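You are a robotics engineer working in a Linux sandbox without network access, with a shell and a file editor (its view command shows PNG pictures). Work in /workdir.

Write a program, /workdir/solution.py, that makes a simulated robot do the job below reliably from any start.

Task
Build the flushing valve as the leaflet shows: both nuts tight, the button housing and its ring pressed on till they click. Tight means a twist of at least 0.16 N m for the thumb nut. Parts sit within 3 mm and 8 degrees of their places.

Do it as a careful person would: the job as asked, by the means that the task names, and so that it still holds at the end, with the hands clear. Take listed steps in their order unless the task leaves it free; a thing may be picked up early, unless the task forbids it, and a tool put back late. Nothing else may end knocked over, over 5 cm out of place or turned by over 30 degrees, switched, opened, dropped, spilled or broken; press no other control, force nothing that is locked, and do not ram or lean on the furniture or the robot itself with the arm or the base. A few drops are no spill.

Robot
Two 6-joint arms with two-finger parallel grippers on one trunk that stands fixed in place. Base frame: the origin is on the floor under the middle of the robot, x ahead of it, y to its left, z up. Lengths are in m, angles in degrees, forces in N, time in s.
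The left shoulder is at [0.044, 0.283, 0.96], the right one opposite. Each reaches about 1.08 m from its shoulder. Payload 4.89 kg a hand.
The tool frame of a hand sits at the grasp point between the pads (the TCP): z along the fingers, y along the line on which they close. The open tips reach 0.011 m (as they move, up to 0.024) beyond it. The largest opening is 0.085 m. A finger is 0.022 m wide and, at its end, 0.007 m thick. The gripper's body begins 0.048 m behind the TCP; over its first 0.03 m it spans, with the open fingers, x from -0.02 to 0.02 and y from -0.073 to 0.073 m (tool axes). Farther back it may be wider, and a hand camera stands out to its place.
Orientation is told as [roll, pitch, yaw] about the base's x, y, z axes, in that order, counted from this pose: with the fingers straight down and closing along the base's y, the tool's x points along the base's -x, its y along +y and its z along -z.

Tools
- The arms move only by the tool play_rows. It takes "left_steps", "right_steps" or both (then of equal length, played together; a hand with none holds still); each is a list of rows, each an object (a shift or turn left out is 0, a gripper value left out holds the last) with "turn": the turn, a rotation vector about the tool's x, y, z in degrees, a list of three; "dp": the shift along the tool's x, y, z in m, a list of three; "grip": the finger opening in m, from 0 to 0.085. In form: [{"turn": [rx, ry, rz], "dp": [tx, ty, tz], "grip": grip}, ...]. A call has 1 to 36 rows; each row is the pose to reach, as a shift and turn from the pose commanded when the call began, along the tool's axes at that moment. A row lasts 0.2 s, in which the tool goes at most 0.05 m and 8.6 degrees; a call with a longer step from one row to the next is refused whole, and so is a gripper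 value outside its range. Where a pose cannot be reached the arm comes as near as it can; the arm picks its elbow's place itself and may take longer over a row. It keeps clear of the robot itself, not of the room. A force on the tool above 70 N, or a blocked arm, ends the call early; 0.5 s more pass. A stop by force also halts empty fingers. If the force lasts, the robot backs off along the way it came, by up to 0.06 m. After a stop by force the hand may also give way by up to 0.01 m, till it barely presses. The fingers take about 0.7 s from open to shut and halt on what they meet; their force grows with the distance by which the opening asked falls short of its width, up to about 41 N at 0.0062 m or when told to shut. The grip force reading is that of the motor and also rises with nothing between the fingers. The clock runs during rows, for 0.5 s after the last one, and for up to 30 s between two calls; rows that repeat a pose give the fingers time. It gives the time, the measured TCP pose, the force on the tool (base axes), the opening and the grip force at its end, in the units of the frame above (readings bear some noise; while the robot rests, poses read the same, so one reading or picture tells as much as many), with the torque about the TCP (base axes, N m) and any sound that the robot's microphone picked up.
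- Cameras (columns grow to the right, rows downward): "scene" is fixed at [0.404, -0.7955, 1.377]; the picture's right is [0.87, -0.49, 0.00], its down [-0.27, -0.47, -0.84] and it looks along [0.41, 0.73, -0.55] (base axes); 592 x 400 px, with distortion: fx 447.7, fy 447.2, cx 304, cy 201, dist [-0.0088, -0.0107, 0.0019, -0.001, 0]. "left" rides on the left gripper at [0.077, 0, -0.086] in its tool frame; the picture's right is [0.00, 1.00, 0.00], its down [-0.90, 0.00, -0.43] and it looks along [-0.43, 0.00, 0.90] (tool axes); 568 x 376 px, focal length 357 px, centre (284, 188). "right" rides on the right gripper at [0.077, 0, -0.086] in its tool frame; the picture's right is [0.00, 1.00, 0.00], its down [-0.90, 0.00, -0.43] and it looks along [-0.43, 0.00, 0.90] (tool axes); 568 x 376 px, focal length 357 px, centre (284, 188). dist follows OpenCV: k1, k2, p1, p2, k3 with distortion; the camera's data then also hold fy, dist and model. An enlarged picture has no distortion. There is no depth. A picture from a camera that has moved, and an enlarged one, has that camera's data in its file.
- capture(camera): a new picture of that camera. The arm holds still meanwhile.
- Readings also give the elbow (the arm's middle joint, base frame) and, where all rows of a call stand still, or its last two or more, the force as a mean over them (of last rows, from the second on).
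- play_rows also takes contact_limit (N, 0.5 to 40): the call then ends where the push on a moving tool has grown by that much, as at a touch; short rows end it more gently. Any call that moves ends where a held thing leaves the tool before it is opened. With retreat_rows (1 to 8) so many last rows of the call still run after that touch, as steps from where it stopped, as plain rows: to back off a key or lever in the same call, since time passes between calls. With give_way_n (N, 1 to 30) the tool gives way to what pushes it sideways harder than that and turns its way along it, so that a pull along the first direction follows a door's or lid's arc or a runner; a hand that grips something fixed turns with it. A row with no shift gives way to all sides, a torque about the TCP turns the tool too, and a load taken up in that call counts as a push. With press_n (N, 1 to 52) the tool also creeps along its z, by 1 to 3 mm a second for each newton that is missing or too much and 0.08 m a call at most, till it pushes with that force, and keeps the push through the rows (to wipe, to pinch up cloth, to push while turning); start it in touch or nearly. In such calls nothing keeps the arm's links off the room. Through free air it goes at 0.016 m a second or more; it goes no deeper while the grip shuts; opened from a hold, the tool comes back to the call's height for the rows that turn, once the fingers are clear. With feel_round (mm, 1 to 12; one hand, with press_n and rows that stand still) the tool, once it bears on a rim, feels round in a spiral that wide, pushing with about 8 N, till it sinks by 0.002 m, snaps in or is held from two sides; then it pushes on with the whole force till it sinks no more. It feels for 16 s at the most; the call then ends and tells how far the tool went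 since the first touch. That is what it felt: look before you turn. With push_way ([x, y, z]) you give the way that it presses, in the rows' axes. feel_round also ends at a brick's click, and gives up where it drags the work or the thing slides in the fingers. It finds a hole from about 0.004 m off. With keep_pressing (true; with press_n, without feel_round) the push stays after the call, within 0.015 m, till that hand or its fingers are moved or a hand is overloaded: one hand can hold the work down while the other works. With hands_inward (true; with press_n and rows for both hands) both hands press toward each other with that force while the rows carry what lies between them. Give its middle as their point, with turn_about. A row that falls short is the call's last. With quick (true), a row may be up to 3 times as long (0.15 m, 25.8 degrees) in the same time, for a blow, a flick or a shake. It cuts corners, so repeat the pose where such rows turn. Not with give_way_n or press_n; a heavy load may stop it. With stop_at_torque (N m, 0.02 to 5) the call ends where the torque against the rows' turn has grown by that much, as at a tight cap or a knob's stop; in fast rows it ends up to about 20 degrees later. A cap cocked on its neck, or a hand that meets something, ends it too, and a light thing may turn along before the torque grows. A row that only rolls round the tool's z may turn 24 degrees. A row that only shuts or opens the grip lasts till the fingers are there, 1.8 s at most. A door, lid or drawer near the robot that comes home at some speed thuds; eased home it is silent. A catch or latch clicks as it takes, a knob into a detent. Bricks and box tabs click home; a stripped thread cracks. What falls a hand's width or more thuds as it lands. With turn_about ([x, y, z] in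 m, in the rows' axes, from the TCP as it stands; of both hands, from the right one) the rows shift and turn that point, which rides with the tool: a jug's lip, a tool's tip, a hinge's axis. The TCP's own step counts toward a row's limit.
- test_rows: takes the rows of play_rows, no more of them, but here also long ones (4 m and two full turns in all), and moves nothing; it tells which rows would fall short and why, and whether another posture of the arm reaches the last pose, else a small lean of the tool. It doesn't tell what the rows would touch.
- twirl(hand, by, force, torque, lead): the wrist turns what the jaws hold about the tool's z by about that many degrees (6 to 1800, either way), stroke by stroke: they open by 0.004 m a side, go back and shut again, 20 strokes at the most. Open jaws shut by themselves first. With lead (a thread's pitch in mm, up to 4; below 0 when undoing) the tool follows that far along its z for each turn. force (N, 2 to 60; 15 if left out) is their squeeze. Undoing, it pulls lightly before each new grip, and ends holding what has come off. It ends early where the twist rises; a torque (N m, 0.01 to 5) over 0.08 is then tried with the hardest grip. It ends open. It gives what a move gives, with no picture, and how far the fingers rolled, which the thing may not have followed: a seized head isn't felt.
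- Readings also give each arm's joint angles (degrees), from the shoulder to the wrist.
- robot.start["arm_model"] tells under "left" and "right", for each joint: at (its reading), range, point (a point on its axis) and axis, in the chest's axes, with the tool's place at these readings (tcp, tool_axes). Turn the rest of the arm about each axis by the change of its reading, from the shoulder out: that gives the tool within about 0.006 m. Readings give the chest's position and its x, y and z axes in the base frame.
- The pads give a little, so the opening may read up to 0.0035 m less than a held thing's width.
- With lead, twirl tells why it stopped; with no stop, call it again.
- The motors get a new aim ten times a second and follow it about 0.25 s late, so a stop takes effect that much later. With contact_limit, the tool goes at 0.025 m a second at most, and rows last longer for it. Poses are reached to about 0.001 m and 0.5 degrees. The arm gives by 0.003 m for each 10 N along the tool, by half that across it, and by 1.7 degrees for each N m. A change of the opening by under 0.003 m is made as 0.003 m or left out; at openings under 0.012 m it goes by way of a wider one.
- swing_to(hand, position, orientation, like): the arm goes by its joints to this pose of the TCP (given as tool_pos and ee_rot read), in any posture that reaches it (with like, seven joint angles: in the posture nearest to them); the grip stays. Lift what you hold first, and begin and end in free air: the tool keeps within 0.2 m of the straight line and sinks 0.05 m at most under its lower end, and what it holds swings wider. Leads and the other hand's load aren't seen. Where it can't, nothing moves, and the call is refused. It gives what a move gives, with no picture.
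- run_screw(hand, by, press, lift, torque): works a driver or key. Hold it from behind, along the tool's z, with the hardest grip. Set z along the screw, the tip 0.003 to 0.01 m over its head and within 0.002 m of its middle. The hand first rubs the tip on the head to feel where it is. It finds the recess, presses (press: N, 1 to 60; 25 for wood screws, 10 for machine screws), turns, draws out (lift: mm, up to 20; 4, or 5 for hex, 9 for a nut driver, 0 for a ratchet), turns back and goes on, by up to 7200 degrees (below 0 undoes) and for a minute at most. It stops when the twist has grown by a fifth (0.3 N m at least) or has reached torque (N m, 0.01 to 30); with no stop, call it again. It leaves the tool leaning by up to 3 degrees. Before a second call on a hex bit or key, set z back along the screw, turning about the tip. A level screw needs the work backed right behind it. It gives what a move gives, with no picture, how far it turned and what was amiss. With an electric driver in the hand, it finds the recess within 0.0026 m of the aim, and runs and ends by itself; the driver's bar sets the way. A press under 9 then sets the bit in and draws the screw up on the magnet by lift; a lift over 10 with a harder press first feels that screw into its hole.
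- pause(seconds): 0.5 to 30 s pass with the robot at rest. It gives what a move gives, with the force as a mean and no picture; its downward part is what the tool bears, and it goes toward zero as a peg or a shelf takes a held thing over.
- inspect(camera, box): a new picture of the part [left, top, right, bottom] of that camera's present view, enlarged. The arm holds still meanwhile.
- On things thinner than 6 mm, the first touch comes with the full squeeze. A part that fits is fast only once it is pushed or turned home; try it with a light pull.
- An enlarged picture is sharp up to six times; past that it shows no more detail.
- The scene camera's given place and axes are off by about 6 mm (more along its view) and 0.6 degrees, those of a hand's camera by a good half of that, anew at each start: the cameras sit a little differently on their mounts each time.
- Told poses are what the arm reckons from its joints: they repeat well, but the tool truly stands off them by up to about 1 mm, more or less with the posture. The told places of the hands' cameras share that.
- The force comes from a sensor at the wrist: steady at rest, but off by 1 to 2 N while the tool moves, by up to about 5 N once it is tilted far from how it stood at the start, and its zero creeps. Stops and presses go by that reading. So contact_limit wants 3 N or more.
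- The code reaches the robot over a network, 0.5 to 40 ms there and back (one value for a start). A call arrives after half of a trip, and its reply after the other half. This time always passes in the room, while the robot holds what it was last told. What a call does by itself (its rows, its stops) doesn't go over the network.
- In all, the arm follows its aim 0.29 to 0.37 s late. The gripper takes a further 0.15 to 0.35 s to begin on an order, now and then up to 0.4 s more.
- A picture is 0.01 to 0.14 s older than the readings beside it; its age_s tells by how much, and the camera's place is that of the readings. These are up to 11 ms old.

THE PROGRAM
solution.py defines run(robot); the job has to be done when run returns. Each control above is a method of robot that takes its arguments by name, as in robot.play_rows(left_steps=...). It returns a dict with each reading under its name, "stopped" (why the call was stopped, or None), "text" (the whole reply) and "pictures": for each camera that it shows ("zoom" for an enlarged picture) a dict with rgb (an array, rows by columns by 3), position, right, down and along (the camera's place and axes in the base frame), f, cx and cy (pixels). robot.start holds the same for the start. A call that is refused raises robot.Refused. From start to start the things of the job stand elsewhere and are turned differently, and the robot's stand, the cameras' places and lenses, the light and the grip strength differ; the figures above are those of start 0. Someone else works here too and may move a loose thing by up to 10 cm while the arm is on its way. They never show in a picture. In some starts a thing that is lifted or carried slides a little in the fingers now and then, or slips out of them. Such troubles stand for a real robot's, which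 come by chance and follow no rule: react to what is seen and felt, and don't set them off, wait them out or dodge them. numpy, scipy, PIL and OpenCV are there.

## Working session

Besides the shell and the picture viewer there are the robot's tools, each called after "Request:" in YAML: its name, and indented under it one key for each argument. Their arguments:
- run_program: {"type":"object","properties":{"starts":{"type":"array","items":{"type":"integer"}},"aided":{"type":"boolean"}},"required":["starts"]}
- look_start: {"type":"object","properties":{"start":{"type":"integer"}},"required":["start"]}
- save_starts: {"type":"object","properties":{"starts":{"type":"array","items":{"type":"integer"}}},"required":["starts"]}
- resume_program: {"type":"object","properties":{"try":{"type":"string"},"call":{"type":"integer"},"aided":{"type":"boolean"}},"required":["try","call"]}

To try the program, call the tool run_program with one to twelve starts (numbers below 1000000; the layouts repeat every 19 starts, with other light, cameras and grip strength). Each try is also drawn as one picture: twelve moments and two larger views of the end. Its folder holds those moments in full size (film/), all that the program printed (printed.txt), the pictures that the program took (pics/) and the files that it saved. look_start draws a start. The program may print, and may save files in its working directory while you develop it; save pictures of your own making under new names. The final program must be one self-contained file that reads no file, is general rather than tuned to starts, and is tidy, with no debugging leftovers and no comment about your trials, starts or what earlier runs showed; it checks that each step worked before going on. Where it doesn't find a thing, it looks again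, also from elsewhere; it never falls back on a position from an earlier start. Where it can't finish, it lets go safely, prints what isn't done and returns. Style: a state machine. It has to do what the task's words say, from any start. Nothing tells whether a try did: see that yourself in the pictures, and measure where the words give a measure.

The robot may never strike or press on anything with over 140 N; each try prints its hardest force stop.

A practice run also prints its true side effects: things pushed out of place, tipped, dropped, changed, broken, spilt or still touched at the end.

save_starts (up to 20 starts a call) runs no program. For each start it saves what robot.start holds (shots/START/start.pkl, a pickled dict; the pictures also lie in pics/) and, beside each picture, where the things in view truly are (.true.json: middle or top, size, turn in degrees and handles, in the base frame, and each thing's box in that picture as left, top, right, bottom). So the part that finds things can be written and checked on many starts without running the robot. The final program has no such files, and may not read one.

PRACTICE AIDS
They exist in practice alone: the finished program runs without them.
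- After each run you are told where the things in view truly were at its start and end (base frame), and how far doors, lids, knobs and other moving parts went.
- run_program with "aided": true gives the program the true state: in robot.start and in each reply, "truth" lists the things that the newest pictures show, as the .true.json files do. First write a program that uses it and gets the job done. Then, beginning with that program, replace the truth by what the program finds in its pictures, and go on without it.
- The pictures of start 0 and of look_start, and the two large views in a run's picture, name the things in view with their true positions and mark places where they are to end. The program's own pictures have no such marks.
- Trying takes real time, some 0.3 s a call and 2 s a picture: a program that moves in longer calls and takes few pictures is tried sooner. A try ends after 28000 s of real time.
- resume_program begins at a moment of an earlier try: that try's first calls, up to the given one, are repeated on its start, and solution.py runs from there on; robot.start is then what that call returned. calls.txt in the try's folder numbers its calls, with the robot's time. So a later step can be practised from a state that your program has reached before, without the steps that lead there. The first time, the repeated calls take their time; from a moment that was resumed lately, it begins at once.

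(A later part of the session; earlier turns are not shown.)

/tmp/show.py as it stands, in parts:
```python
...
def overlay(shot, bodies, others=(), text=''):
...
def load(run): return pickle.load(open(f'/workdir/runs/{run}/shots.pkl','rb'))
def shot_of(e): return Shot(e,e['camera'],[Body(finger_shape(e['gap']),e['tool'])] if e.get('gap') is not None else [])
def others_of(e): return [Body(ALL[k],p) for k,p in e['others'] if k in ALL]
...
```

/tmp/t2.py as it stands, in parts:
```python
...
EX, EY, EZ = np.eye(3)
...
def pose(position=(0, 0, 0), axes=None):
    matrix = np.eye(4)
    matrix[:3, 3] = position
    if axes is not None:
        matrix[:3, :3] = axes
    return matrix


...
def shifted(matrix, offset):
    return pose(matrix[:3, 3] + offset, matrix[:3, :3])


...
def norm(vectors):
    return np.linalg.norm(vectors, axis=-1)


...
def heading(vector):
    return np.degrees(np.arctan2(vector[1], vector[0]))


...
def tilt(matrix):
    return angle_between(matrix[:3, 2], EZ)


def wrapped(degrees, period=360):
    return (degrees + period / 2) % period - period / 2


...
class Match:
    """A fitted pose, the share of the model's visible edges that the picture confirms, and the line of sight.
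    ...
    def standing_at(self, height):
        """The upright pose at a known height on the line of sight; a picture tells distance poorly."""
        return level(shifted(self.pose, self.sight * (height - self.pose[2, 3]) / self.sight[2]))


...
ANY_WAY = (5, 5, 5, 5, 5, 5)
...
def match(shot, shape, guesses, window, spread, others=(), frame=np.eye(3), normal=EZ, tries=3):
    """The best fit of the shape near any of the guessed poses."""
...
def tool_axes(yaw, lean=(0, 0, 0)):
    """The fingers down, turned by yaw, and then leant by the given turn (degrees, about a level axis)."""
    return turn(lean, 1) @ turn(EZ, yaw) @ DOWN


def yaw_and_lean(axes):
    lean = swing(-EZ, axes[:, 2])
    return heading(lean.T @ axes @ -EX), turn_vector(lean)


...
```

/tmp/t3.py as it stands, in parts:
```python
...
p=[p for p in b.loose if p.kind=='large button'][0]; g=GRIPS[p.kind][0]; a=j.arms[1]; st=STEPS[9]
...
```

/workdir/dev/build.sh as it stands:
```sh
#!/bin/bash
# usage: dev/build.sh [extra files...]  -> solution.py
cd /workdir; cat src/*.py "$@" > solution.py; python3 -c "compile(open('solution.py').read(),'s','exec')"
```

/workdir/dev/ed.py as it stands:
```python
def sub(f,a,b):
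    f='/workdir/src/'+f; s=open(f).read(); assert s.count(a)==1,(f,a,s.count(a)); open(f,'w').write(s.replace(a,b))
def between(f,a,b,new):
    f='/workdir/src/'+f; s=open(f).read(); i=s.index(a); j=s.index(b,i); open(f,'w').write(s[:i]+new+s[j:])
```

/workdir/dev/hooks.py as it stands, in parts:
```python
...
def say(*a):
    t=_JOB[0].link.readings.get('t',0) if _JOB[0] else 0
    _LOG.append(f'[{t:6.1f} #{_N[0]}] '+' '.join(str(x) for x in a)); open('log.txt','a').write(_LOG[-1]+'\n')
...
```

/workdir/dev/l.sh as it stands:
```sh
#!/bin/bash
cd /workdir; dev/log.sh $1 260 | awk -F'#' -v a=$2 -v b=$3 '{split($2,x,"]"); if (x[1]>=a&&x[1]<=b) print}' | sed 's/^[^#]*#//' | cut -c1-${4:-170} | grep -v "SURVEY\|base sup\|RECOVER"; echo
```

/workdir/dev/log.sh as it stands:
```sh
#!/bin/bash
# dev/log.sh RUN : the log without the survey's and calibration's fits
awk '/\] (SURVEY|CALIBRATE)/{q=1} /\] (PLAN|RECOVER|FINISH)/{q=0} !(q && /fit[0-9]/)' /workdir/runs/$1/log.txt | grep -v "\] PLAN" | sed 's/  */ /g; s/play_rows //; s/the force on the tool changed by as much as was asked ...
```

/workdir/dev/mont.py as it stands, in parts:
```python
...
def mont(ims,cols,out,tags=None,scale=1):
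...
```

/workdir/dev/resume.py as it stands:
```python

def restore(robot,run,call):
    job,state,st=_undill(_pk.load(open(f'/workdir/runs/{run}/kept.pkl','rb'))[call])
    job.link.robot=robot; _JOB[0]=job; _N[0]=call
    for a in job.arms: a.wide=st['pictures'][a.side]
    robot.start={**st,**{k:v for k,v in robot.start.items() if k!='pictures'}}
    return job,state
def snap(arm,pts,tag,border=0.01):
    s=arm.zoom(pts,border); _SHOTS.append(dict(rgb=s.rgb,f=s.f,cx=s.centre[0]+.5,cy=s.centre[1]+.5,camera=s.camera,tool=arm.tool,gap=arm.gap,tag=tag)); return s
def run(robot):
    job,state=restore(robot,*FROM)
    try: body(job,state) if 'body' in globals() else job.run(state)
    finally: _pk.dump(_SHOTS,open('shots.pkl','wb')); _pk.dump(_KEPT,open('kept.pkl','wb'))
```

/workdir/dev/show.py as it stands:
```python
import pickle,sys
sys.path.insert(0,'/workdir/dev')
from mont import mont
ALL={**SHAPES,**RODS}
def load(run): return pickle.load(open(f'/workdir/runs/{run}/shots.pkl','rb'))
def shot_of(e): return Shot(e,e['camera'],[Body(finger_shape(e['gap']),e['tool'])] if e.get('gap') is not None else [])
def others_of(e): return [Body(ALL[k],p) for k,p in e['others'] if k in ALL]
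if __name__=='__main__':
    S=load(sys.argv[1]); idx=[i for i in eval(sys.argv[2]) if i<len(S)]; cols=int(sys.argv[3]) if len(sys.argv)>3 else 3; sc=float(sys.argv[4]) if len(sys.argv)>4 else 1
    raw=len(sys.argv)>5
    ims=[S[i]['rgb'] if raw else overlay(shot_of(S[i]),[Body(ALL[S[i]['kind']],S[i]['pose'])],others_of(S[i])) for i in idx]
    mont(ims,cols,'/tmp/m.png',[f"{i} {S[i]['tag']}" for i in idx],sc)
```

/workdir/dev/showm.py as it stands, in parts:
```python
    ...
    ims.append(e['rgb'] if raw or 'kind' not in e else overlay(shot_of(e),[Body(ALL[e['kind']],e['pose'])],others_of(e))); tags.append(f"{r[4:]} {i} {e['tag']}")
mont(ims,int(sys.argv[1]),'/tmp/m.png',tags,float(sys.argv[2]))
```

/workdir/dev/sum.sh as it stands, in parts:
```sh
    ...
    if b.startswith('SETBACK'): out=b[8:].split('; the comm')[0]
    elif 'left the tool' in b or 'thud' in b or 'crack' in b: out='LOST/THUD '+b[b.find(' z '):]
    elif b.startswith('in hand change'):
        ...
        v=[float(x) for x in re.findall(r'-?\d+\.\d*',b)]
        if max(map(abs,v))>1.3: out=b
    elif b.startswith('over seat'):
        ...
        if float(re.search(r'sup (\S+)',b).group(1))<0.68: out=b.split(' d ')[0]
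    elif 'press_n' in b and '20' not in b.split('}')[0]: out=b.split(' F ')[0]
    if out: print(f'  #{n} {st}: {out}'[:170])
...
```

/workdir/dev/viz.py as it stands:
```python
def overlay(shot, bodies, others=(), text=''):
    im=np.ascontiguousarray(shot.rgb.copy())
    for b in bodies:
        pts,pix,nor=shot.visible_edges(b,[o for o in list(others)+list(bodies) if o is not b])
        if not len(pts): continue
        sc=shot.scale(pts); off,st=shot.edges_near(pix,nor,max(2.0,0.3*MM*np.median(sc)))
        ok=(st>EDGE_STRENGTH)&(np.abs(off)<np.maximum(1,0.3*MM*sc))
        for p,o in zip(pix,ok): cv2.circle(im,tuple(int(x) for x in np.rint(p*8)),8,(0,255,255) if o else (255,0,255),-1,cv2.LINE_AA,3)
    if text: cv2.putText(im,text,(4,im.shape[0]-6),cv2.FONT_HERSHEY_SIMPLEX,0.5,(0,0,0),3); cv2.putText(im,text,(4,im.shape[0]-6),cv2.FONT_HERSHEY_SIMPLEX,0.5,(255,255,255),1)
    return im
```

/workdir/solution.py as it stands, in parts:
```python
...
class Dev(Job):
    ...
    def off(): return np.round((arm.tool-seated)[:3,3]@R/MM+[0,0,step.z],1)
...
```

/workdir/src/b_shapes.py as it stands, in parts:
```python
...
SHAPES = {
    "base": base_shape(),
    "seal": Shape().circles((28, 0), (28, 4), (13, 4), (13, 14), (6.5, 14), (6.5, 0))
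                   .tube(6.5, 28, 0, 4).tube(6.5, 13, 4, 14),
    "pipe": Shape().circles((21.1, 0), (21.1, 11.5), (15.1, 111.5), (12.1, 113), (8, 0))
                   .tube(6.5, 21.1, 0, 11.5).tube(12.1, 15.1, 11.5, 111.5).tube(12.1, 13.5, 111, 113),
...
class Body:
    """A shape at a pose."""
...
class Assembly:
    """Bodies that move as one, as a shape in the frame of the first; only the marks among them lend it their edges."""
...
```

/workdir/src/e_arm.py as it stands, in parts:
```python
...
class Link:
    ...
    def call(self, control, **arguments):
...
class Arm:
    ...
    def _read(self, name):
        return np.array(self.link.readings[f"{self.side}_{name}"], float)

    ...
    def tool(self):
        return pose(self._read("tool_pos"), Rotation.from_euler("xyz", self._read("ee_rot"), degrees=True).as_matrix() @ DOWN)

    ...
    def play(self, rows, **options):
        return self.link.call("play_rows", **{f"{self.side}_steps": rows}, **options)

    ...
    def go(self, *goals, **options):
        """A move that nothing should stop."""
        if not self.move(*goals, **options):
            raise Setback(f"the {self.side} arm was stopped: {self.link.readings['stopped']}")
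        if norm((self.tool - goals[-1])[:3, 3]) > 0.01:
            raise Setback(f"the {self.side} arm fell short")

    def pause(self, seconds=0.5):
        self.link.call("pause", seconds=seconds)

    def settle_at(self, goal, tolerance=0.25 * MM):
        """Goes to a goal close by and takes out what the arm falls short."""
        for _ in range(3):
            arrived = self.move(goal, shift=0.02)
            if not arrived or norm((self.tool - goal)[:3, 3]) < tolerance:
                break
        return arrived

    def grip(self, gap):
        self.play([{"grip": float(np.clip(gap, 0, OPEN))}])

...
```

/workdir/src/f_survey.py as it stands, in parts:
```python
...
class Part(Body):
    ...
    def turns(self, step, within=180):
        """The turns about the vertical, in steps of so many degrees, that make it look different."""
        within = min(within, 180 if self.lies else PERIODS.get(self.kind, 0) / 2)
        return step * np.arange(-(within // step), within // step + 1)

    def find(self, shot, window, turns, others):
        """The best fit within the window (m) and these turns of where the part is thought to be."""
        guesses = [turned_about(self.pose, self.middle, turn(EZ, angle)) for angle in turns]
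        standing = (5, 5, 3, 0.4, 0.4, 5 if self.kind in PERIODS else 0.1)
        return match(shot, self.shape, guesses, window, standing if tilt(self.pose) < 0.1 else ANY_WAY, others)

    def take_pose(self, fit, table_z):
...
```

```bash
cd /workdir && cat dev/k.sh; cat dev/run.sh; cat > /tmp/s.py <<'E'
import pickle,time
ims=[]
for run,i in (('033_start25',123),('033_start26',119),('033_start24',102),('033_start22',-2),('033_start37',-2)):
    e=load(run)[i]; sh=shot_of(e); oth=others_of(e)
    base=Part('base',e['guesses'][len(e['guesses'])//2]); print(e['kind'],[k for k,_ in e['others']])
    on=[Part(k,p) for k,p in e['others'] if norm((p[:3,3]-base.place)[:2])<0.05]
    parts=[base]+on[:-1]
    valve=Part('base',base.pose,Assembly(parts,[p for p in parts if p.kind in('base','bridge')]))
    t=time.time(); f=valve.find(sh,0.02,valve.turns(2,20),on[-1:]); print(run,f.support,f.certainty,np.round((f.standing_at(.741)-base.pose)[:3,3]*1000,1),heading(f.pose[:3,0])-heading(base.pose[:3,0]),'old',e['support'],np.round((e['pose']-base.pose)[:3,3]*1000,1),time.time()-t)
    ims.append(overlay(sh,[Body(valve.shape,f.pose)],[]))
mont(ims,3,'/tmp/m.png',['']*9,0.8)
E
dev/run.sh /tmp/s.py
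```

```text
#!/bin/bash
# dev/k.sh script.py : runs with src + hooks' loader; kept(run,call) gives (job,state)
cd /workdir; (cat src/*.py dev/truth.py; sed -n '/^def _undill/,/return U/p' dev/hooks.py; echo "import pickle as _pk
def kept(run,call):
    j,s,st=_undill(_pk.load(open(f'/workdir/runs/{run}/kept.pkl','rb'))[call]); return j,s
class Dev(Job): pass"; cat $1) > /tmp/_k_$$.py; shift; python3 /tmp/_k_$$.py "$@"; rm /tmp/_k_$$.py
#!/bin/bash
# dev/run.sh script.py args : runs script with src + dev helpers
cd /workdir; f=$1; shift; (cat src/*.py dev/viz.py dev/truth.py dev/dims.py; sed '/^if __name__/,$d' dev/show.py; cat $f) > /tmp/_run_$$.py; python3 /tmp/_run_$$.py "$@"; rm /tmp/_run_$$.py
base ['seal', 'pipe', 'large float', 'small float', 'bridge', 'nut', 'large button', 'small button', 'nut', 'ring', 'housing']
033_start25 0.5848888888888889 0.49798742961852654 [ -2.9 -11.9   0.3] -14.664483687514096 old 0.4825511432009627 [ -3.1 -11.9   1.4] 0.760230302810669
base ['seal', 'pipe', 'large float', 'small float', 'bridge', 'nut', 'large button', 'nut', 'small button', 'housing', 'ring']
033_start26 0.8329938900203666 0.7360296361449449 [ 3.4  4.9 -0.2] -9.153521849021363 old 0.3738601823708207 [ 4.7  4.1 -0.3] 0.5946416854858398
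base ['seal', 'pipe', 'large float', 'small float', 'bridge', 'nut', 'nut', 'large button', 'small button', 'housing', 'ring']
033_start24 0.8900255754475703 0.8502308221158263 [-7.6  2.  -0.1] 8.807495113171342 old 0.6356413166855845 [-7.4  1.8  1.4] 0.7195944786071777
base ['seal', 'pipe', 'large float', 'small float', 'bridge', 'nut', 'nut', 'housing', 'small button', 'large button', 'ring']
033_start22 0.8061926605504587 0.7516812527813104 [ 0.7 -0.  -0.2] 0.13464184949792468 old 0.8640483383685801 [ 0.8 -0.1  0.2] 0.9367208480834961
base ['seal', 'pipe', 'large float', 'small float', 'bridge', 'nut', 'nut', 'housing', 'small button', 'large button', 'ring']
033_start37 0.9343863912515188 0.9185976989780852 [ 0.1 -0.3 -0.3] 0.2552046669014594 old 0.9303135888501742 [ 0.  -0.3  0.6] 0.8134517669677734
```

View /tmp/m.png

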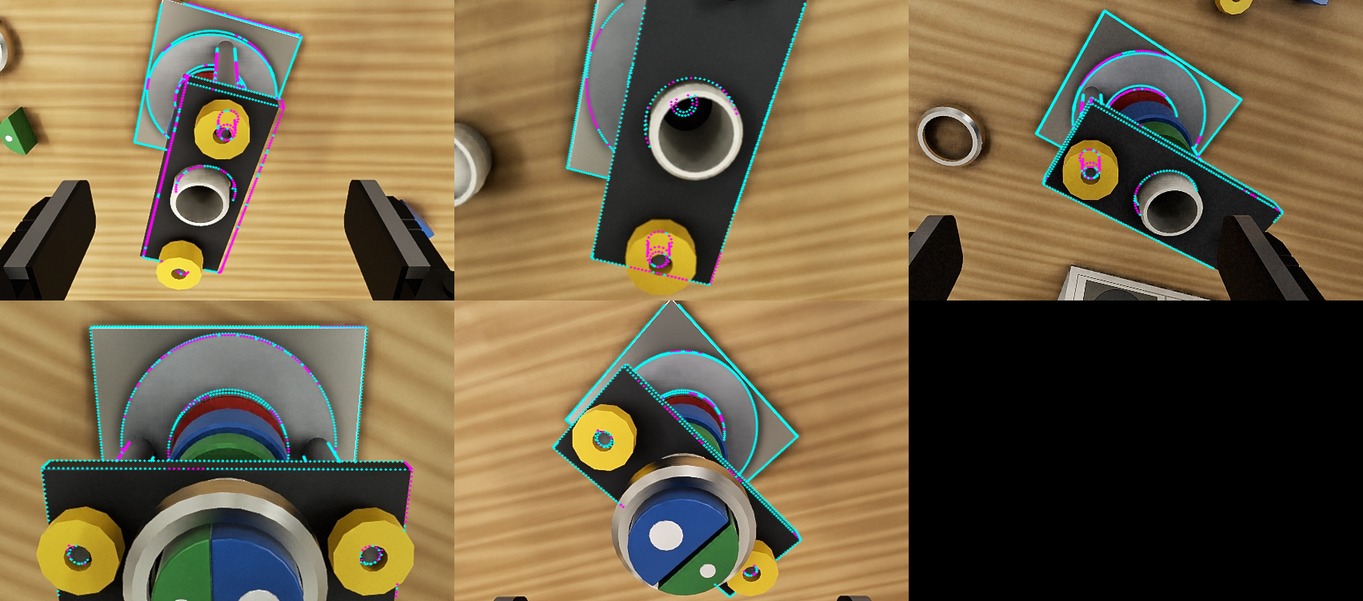

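```bash
cd /workdir && cat > /tmp/s.py <<'E'
import re,glob
for run in sorted(glob.glob('/workdir/runs/033_*'))+sorted(glob.glob('/workdir/runs/025_*')):
    try: L=open(run+'/log.txt').read().split('\n'); S=load(run.split('/')[-1])
    except Exception: continue
    out=[]
    for k,l in enumerate(L):
        if 'CHECK nut' in l:
            i=int(re.search(r'fit(\d+) base',L[k+1]).group(1)); e=S[i]; g=e['guesses'][len(e['guesses'])//2]
            tw=[x for x in L[k-4:k] if 'twirl' in x]
            yaws=[float(re.search(r'\] \[\S+ \S+ (\S+)\] gap',x).group(1)) for x in tw]
            p=np.array(eval(re.search(r' z (\[.*?\])',tw[-1]).group(1)))
            rel=[round(wrapped(y-heading(g[:3,3]-p),180)) for y in yaws]
            out.append(f"{wrapped(heading(e['pose'][:3,0])-heading(g[:3,0])):.0f} {rel}")
    print(run[-11:],out)
E
dev/run.sh /tmp/s.py; cat > /tmp/s2.py <<'E'
import glob
n=0
for run in sorted(glob.glob('/workdir/runs/033_*')):
    S=load(run.split('/')[-1]); out=[]
    for i,e in enumerate(S):
        if e.get('kind') in SHAPES and 0.3<e['support']<0.8 and e['window']>0.006 and not e['kw']:
            sh=shot_of(e); f=match(sh,SHAPES[e['kind']],[e['pose']],0.004,e['spread'],others_of(e))
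            out.append(f"{e['kind'][:7]} {e['support']:.2f}>{f.support:.2f}")
    print(run[-7:],' | '.join(out[:22]))
E
dev/run.sh /tmp/s2.py
```

```text
033_start22 ['-2 [-74, -74, 7]', '1 [-63, -62, 8]']
033_start23 ['-0 [76, 75, 5]', '-0 [74, 74, -9]']
033_start24 ['7 [-34, -34, -50]', '1 [-37, -37, -49]']
033_start25 ['-1 [6, 6, -2]', '-4 [55, 55, 0]']
033_start26 ['-7 [27, 27, 6]', '0 [75, 75, -4]']
033_start27 ['4 [-84, -84, 9]', '-4 [-85, -85, -2]']
033_start35 ['-2 [35, 36, -4]', '-4 [36, 36, -64]']
033_start37 ['-0 [15, 14, 0]', '-0 [4, 3, 8]']
025_start10 ['-3 [-3, -2, -50]', '-1 [-6, -6, 3]']
025_start11 ['-0 [15, 16, 8]', '-7 [65, 65, -5]']
025_start14 ['-1 [67, 67, 11]', '0 [66, 66, -5]']
025_start19 ['1 [-28, -28, 34]', '-0 [16, 15, -5]']
025_start20 ['1 [-64, -64, 5]', '1 [-65, -66, -2]']
025_start21 ['-0 [-11, -11, -9]', '7 [-16, -15, -58]']
start22 nut 0.42>0.41 | small b 0.41>0.55 | large b 0.36>0.38 | ring 0.39>0.38 | nut 0.38>0.41 | base 0.48>0.81 | bridge 0.50>0.50 | housing 0.33>0.30 | ring 0.52>0.52 | base 0.32>0.37 | bridge 0.54>0.54 | small b 0.55>0.53 | small b 0.40>0.51 | large b 0.37>0.38 | nut 0.53>0.47 | base 0.71>0.75 | bridge 0.59>0.61 | small b 0.49>0.49 | base 0.61>0.62 | base 0.74>0.80 | base 0.79>0.78 | base 0.79>0.79
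start23 large b 0.30>0.30 | ring 0.33>0.33 | housing 0.47>0.45 | small b 0.39>0.50 | base 0.71>0.82 | bridge 0.50>0.51 | housing 0.36>0.40 | bridge 0.44>0.44 | small b 0.52>0.53 | bridge 0.42>0.44 | pipe 0.32>0.35 | housing 0.73>0.72 | ring 0.51>0.50 | base 0.78>0.78 | base 0.79>0.78 | base 0.80>0.80 | base 0.76>0.76 | large b 0.33>0.31 | ring 0.35>0.35 | small f 0.35>0.32 | small b 0.46>0.44 | nut 0.32>0.32
start24 nut 0.35>0.28 | small b 0.45>0.49 | housing 0.34>0.34 | large b 0.43>0.43 | ring 0.32>0.32 | base 0.41>0.40 | nut 0.62>0.54 | small b 0.78>0.65 | large b 0.56>0.56 | small b 0.55>0.56 | large b 0.39>0.38 | ring 0.30>0.31 | nut 0.32>0.31 | large b 0.79>0.89 | ring 0.51>0.53 | base 0.36>0.36 | ring 0.41>0.45 | base 0.64>0.83 | large b 0.78>0.87 | nut 0.56>0.55 | nut 0.65>0.67 | ring 0.51>0.52
start25 small b 0.48>0.47 | large b 0.32>0.40 | ring 0.33>0.34 | housing 0.40>0.44 | pipe 0.36>0.42 | small b 0.45>0.45 | bridge 0.60>0.59 | housing 0.33>0.35 | small b 0.56>0.56 | housing 0.31>0.31 | nut 0.33>0.36 | nut 0.37>0.41 | housing 0.40>0.41 | base 0.79>0.78 | base 0.48>0.49 | base 0.42>0.43 | base 0.52>0.56 | nut 0.36>0.38 | nut 0.45>0.42 | small b 0.54>0.54 | small b 0.52>0.56 | base 0.69>0.67
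start26 large b 0.34>0.34 | ring 0.35>0.35 | bridge 0.53>0.54 | ring 0.39>0.38 | nut 0.32>0.32 | small b 0.55>0.50 | base 0.79>0.78 | bridge 0.51>0.52 | housing 0.32>0.33 | bridge 0.49>0.48 | small b 0.37>0.31 | ring 0.49>0.49 | base 0.79>0.79 | base 0.79>0.79 | base 0.78>0.78 | base 0.78>0.77 | base 0.80>0.78 | base 0.79>0.79 | base 0.77>0.74 | base 0.77>0.76 | pipe 0.57>0.86 | base 0.79>0.79
start27 nut 0.38>0.38 | small b 0.42>0.44 | large b 0.42>0.39 | ring 0.36>0.36 | housing 0.31>0.33 | bridge 0.43>0.48 | nut 0.47>0.32 | bridge 0.36>0.36 | small b 0.75>0.83 | housing 0.38>0.37 | nut 0.33>0.39 | nut 0.46>0.40 | housing 0.55>0.56 | small b 0.41>0.42 | seal 0.67>0.69 | housing 0.33>0.32 | large b 0.47>0.47 | ring 0.37>0.37 | ring 0.31>0.29 | nut 0.31>0.36 | nut 0.43>0.47 | nut 0.43>0.40
start35 housing 0.33>0.33 | nut 0.42>0.49 | nut 0.32>0.29 | bridge 0.46>0.55 | bridge 0.32>0.31 | housing 0.39>0.43 | large b 0.31>0.29 | housing 0.58>0.58 | base 0.58>0.90 | base 0.78>0.77 | base 0.80>0.79 | base 0.77>0.80
start37 large b 0.41>0.38 | housing 0.34>0.33 | ring 0.37>0.39 | housing 0.44>0.44 | small b 0.39>0.39 | base 0.77>0.77 | bridge 0.55>0.56 | nut 0.35>0.31 | nut 0.39>0.36 | housing 0.36>0.36 | nut 0.41>0.45 | bridge 0.77>0.77 | base 0.78>0.78 | ring 0.37>0.37 | nut 0.32>0.32 | nut 0.42>0.43 | housing 0.47>0.46 | nut 0.42>0.42 | housing 0.37>0.36 | nut 0.34>0.36 | bridge 0.73>0.73 | ring 0.32>0.33
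```

```bash
cd /workdir && grep -rh -i "rolled" runs/*/printed.txt runs/*/log.txt 2>/dev/null | cut -c1-600 | head -8; grep -B1 -A1 twirl runs/033_start24/calls.txt | head -20; dev/l.sh 033_start24 300 326 260 | grep twirl | sed 's/.*stopped=//'
```

```text
fingers rolled: 1030.0
strokes: 7 ['left_mean force', 'right_mean force', 'fingers rolled', 'strokes']
fingers rolled: 900.0
strokes: 6 ['left_mean force', 'right_mean force', 'fingers rolled', 'strokes']
fingers rolled: 227.0
stopped: the twist at the wrist rose to the torque asked for ['left_mean force', 'right_mean force', 'fingers rolled', 'strokes']
fingers rolled: 1050.0
strokes: 7 ['left_mean force', 'right_mean force', 'fingers rolled', 'strokes']
315 424.1 s play_rows
316 488.9 s twirl
317 489.8 s play_rows
318 554.0 s twirl
319 554.8 s play_rows
320 589.3 s twirl
321 590.7 s play_rows
--
394 677.4 s play_rows
395 744.0 s twirl
396 744.8 s play_rows
397 807.9 s twirl
398 808.7 s play_rows
399 842.2 s twirl
400 843.6 s play_rows
 None [] F [1.4, 0.8, 0.2] T [-0.14, 0.19, 0.01] z [0.8302, -0.3012, 0.9185] [-0.7, -0.3, -151.6] gap 0.0372
 None [] F [1.5, 0.9, -1.0] T [-0.16, 0.21, 0.0] z [0.8289, -0.3014, 0.9189] [-0.6, -0.4, -151.4] gap 0.036
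 the twist at the wrist rose to the torque asked for [] F [1.1, 0.5, -0.5] T [-0.1, 0.16, -0.03] z [0.8291, -0.3016, 0.9207] [0.8, 0.1, 12.5] gap 0.036
```

```bash
cd /workdir && PYTHONPATH=dev python3 - <<'E'
from ed import *
sub('f_survey.py','''        return match(shot, self.shape, guesses, window, standing if tilt(self.pose) < 0.1 else ANY_WAY, others)
''','''        spread = standing if tilt(self.pose) < 0.1 else ANY_WAY
        fit = match(shot, self.shape, guesses, window, spread, others)
        if 0.3 < fit.support < 0.8:
            fit = max(fit, match(shot, self.shape, [fit.pose], 0.004, spread, others), key=Match.merit)
        return fit
''')
E
grep "PLAN" runs/033_start24/log.txt | awk -F'#' '{print $2}' | awk -F']' '$1<320{a=$1} END{print a}' > /tmp/n; cat > /tmp/x.py <<E
FROM=('033_start24',$(cat /tmp/n))
np.set_printoptions(suppress=True)
def body(job,state):
    job.link.readings.update(job.link.robot.start); arm=job.hold.arm
    def truth():
        r=job.link.call('capture',camera='scene'); return [(t['name'][-4:],t['yaw'],t['centre'][2]) for t in r['truth'] if t['name'].endswith(('base','nut'))]
    say('start',arm.tool[:3,3],truth())
    p=arm.tool[:3,3].copy(); H=heading(job.bench.base.place-p)+8; y0=yaw_and_lean(arm.tool[:3,:3])[0]
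    y=y0+wrapped(H+25-y0,180)
    arm.go(shifted(arm.tool,0.015*EZ)); arm.go(pose(p+0.015*EZ,tool_axes(y))); arm.settle_at(pose(p,tool_axes(y))); arm.grip(0); arm.pause()
    say('gripped',arm.gap,arm._read('ft_torque'),truth())
    for k in range(10):
        arm.play([{'turn':[0,0,1]},{'turn':[0,0,2]},{'turn':[0,0,2]},{'turn':[0,0,2]}])
        say('turn',k,round(yaw_and_lean(arm.tool[:3,:3])[0]-y,1),arm._read('ft_torque')[2],truth() if k%2 else '')
E
dev/build.sh dev/truth.py dev/hooks.py dev/resume.py /tmp/x.py
```

```text
(no output)
```

Request:
resume_program:
  try: "033_start24"
  call: 320
  aided: true

```text
start 24: the program ran to its end; ended at 612 s after 24 calls; force stops 0; side effects: flush nut is still touched; picture: runs/036_start24/film.png
truly, at the start (base frame, m): flushing valve base middle [0.905, -0.267, 0.819], turned -99.0 degrees; valve seal middle [0.637, -0.034, 0.747], turned 122.0 degrees; overflow pipe middle [0.729, 0.113, 0.796], turned -155.0 degrees; large float middle [0.922, -0.053, 0.757], turned 0.0 degrees; small float middle [0.681, 0.193, 0.75], turned 172.0 degrees; valve bridge middle [0.755, -0.059, 0.745], turned 84.0 degrees; large button middle [0.711, -0.164, 0.752], turned 96.0 degrees; small button middle [0.669, -0.347, 0.752], turned -71.0 degrees; thumb nut middle [0.825, -0.034, 0.748], turned -144.0 degrees; thumb nut middle [0.737, -0.214, 0.748], turned 97.0 degrees; button housing middle [0.688, -0.469, 0.758], turned -178.0 degrees; button ring middle [0.894, -0.413, 0.747], turned -66.0 degrees
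truly, at the end (base frame, m): flushing valve base middle [0.844, -0.258, 0.82], turned -110.0 degrees; valve seal middle [0.843, -0.258, 0.777], turned 133.0 degrees; overflow pipe middle [0.843, -0.258, 0.841], turned -175.0 degrees; large float middle [0.843, -0.258, 0.813], turned 10.0 degrees; small float middle [0.843, -0.258, 0.84], turned 167.0 degrees; valve bridge middle [0.843, -0.259, 0.88], turned 70.0 degrees; large button middle [0.711, -0.164, 0.752], turned 96.0 degrees; small button middle [0.669, -0.347, 0.752], turned -71.0 degrees; thumb nut middle [0.829, -0.3, 0.894], turned -158.0 degrees; thumb nut middle [0.737, -0.214, 0.748], turned 97.0 degrees; button housing middle [0.688, -0.469, 0.758], turned -178.0 degrees; button ring middle [0.894, -0.413, 0.747], turned -66.0 degrees; flushing valve leaflet middle [1.135, -0.084, 0.873], turned -96.0 degrees
```

```bash
cd /workdir; cat runs/036_start24/log.txt | cut -c15-200
```

```text
start [ 0.829  -0.3017  0.9205] [('base', -108.0, 0.819), (' nut', -153.0, 0.893), (' nut', 97.0, 0.748)]
gripped 0.0248 [-0.09  0.08  0.01] [('base', -108.0, 0.82), (' nut', -153.0, 0.893), (' nut', 97.0, 0.748)]
turn 0 -1.0 0.3 
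turn 1 -3.1 0.33 [('base', -109.0, 0.819), (' nut', -155.0, 0.893), (' nut', 97.0, 0.748)]
turn 2 -5.2 0.36 
turn 3 -7.2 0.37 [('base', -110.0, 0.82), (' nut', -156.0, 0.893), (' nut', 97.0, 0.748)]
turn 4 -9.2 0.39 
turn 5 -11.4 0.32 [('base', -110.0, 0.819), (' nut', -157.0, 0.893), (' nut', 97.0, 0.748)]
turn 6 -13.1 0.31 
turn 7 -15.2 0.27 [('base', -110.0, 0.82), (' nut', -158.0, 0.893), (' nut', 97.0, 0.748)]
turn 8 -17.5 0.2 
turn 9 -19.4 0.17 [('base', -110.0, 0.82), (' nut', -158.0, 0.894), (' nut', 97.0, 0.748)]
```

```bash
cd /workdir
sed -i "s/elif 'press_n' in b and '20' not in b.split('}')\[0\]: out=b.split(' F ')\[0\]/elif 'feel_round' in b or \": 52\" in b: out=b.split(' F ')[0]/; s/elif 'left the tool' in b or/elif ('left the tool' in b and 'PRESS ring' not in st) or/; s/if max(map(abs,v))>1.3: out=b/if max(map(abs,v))>2.0: out=b/" dev/sum.sh; dev/build.sh dev/truth.py dev/hooks.py
```

```text
(no output)
```

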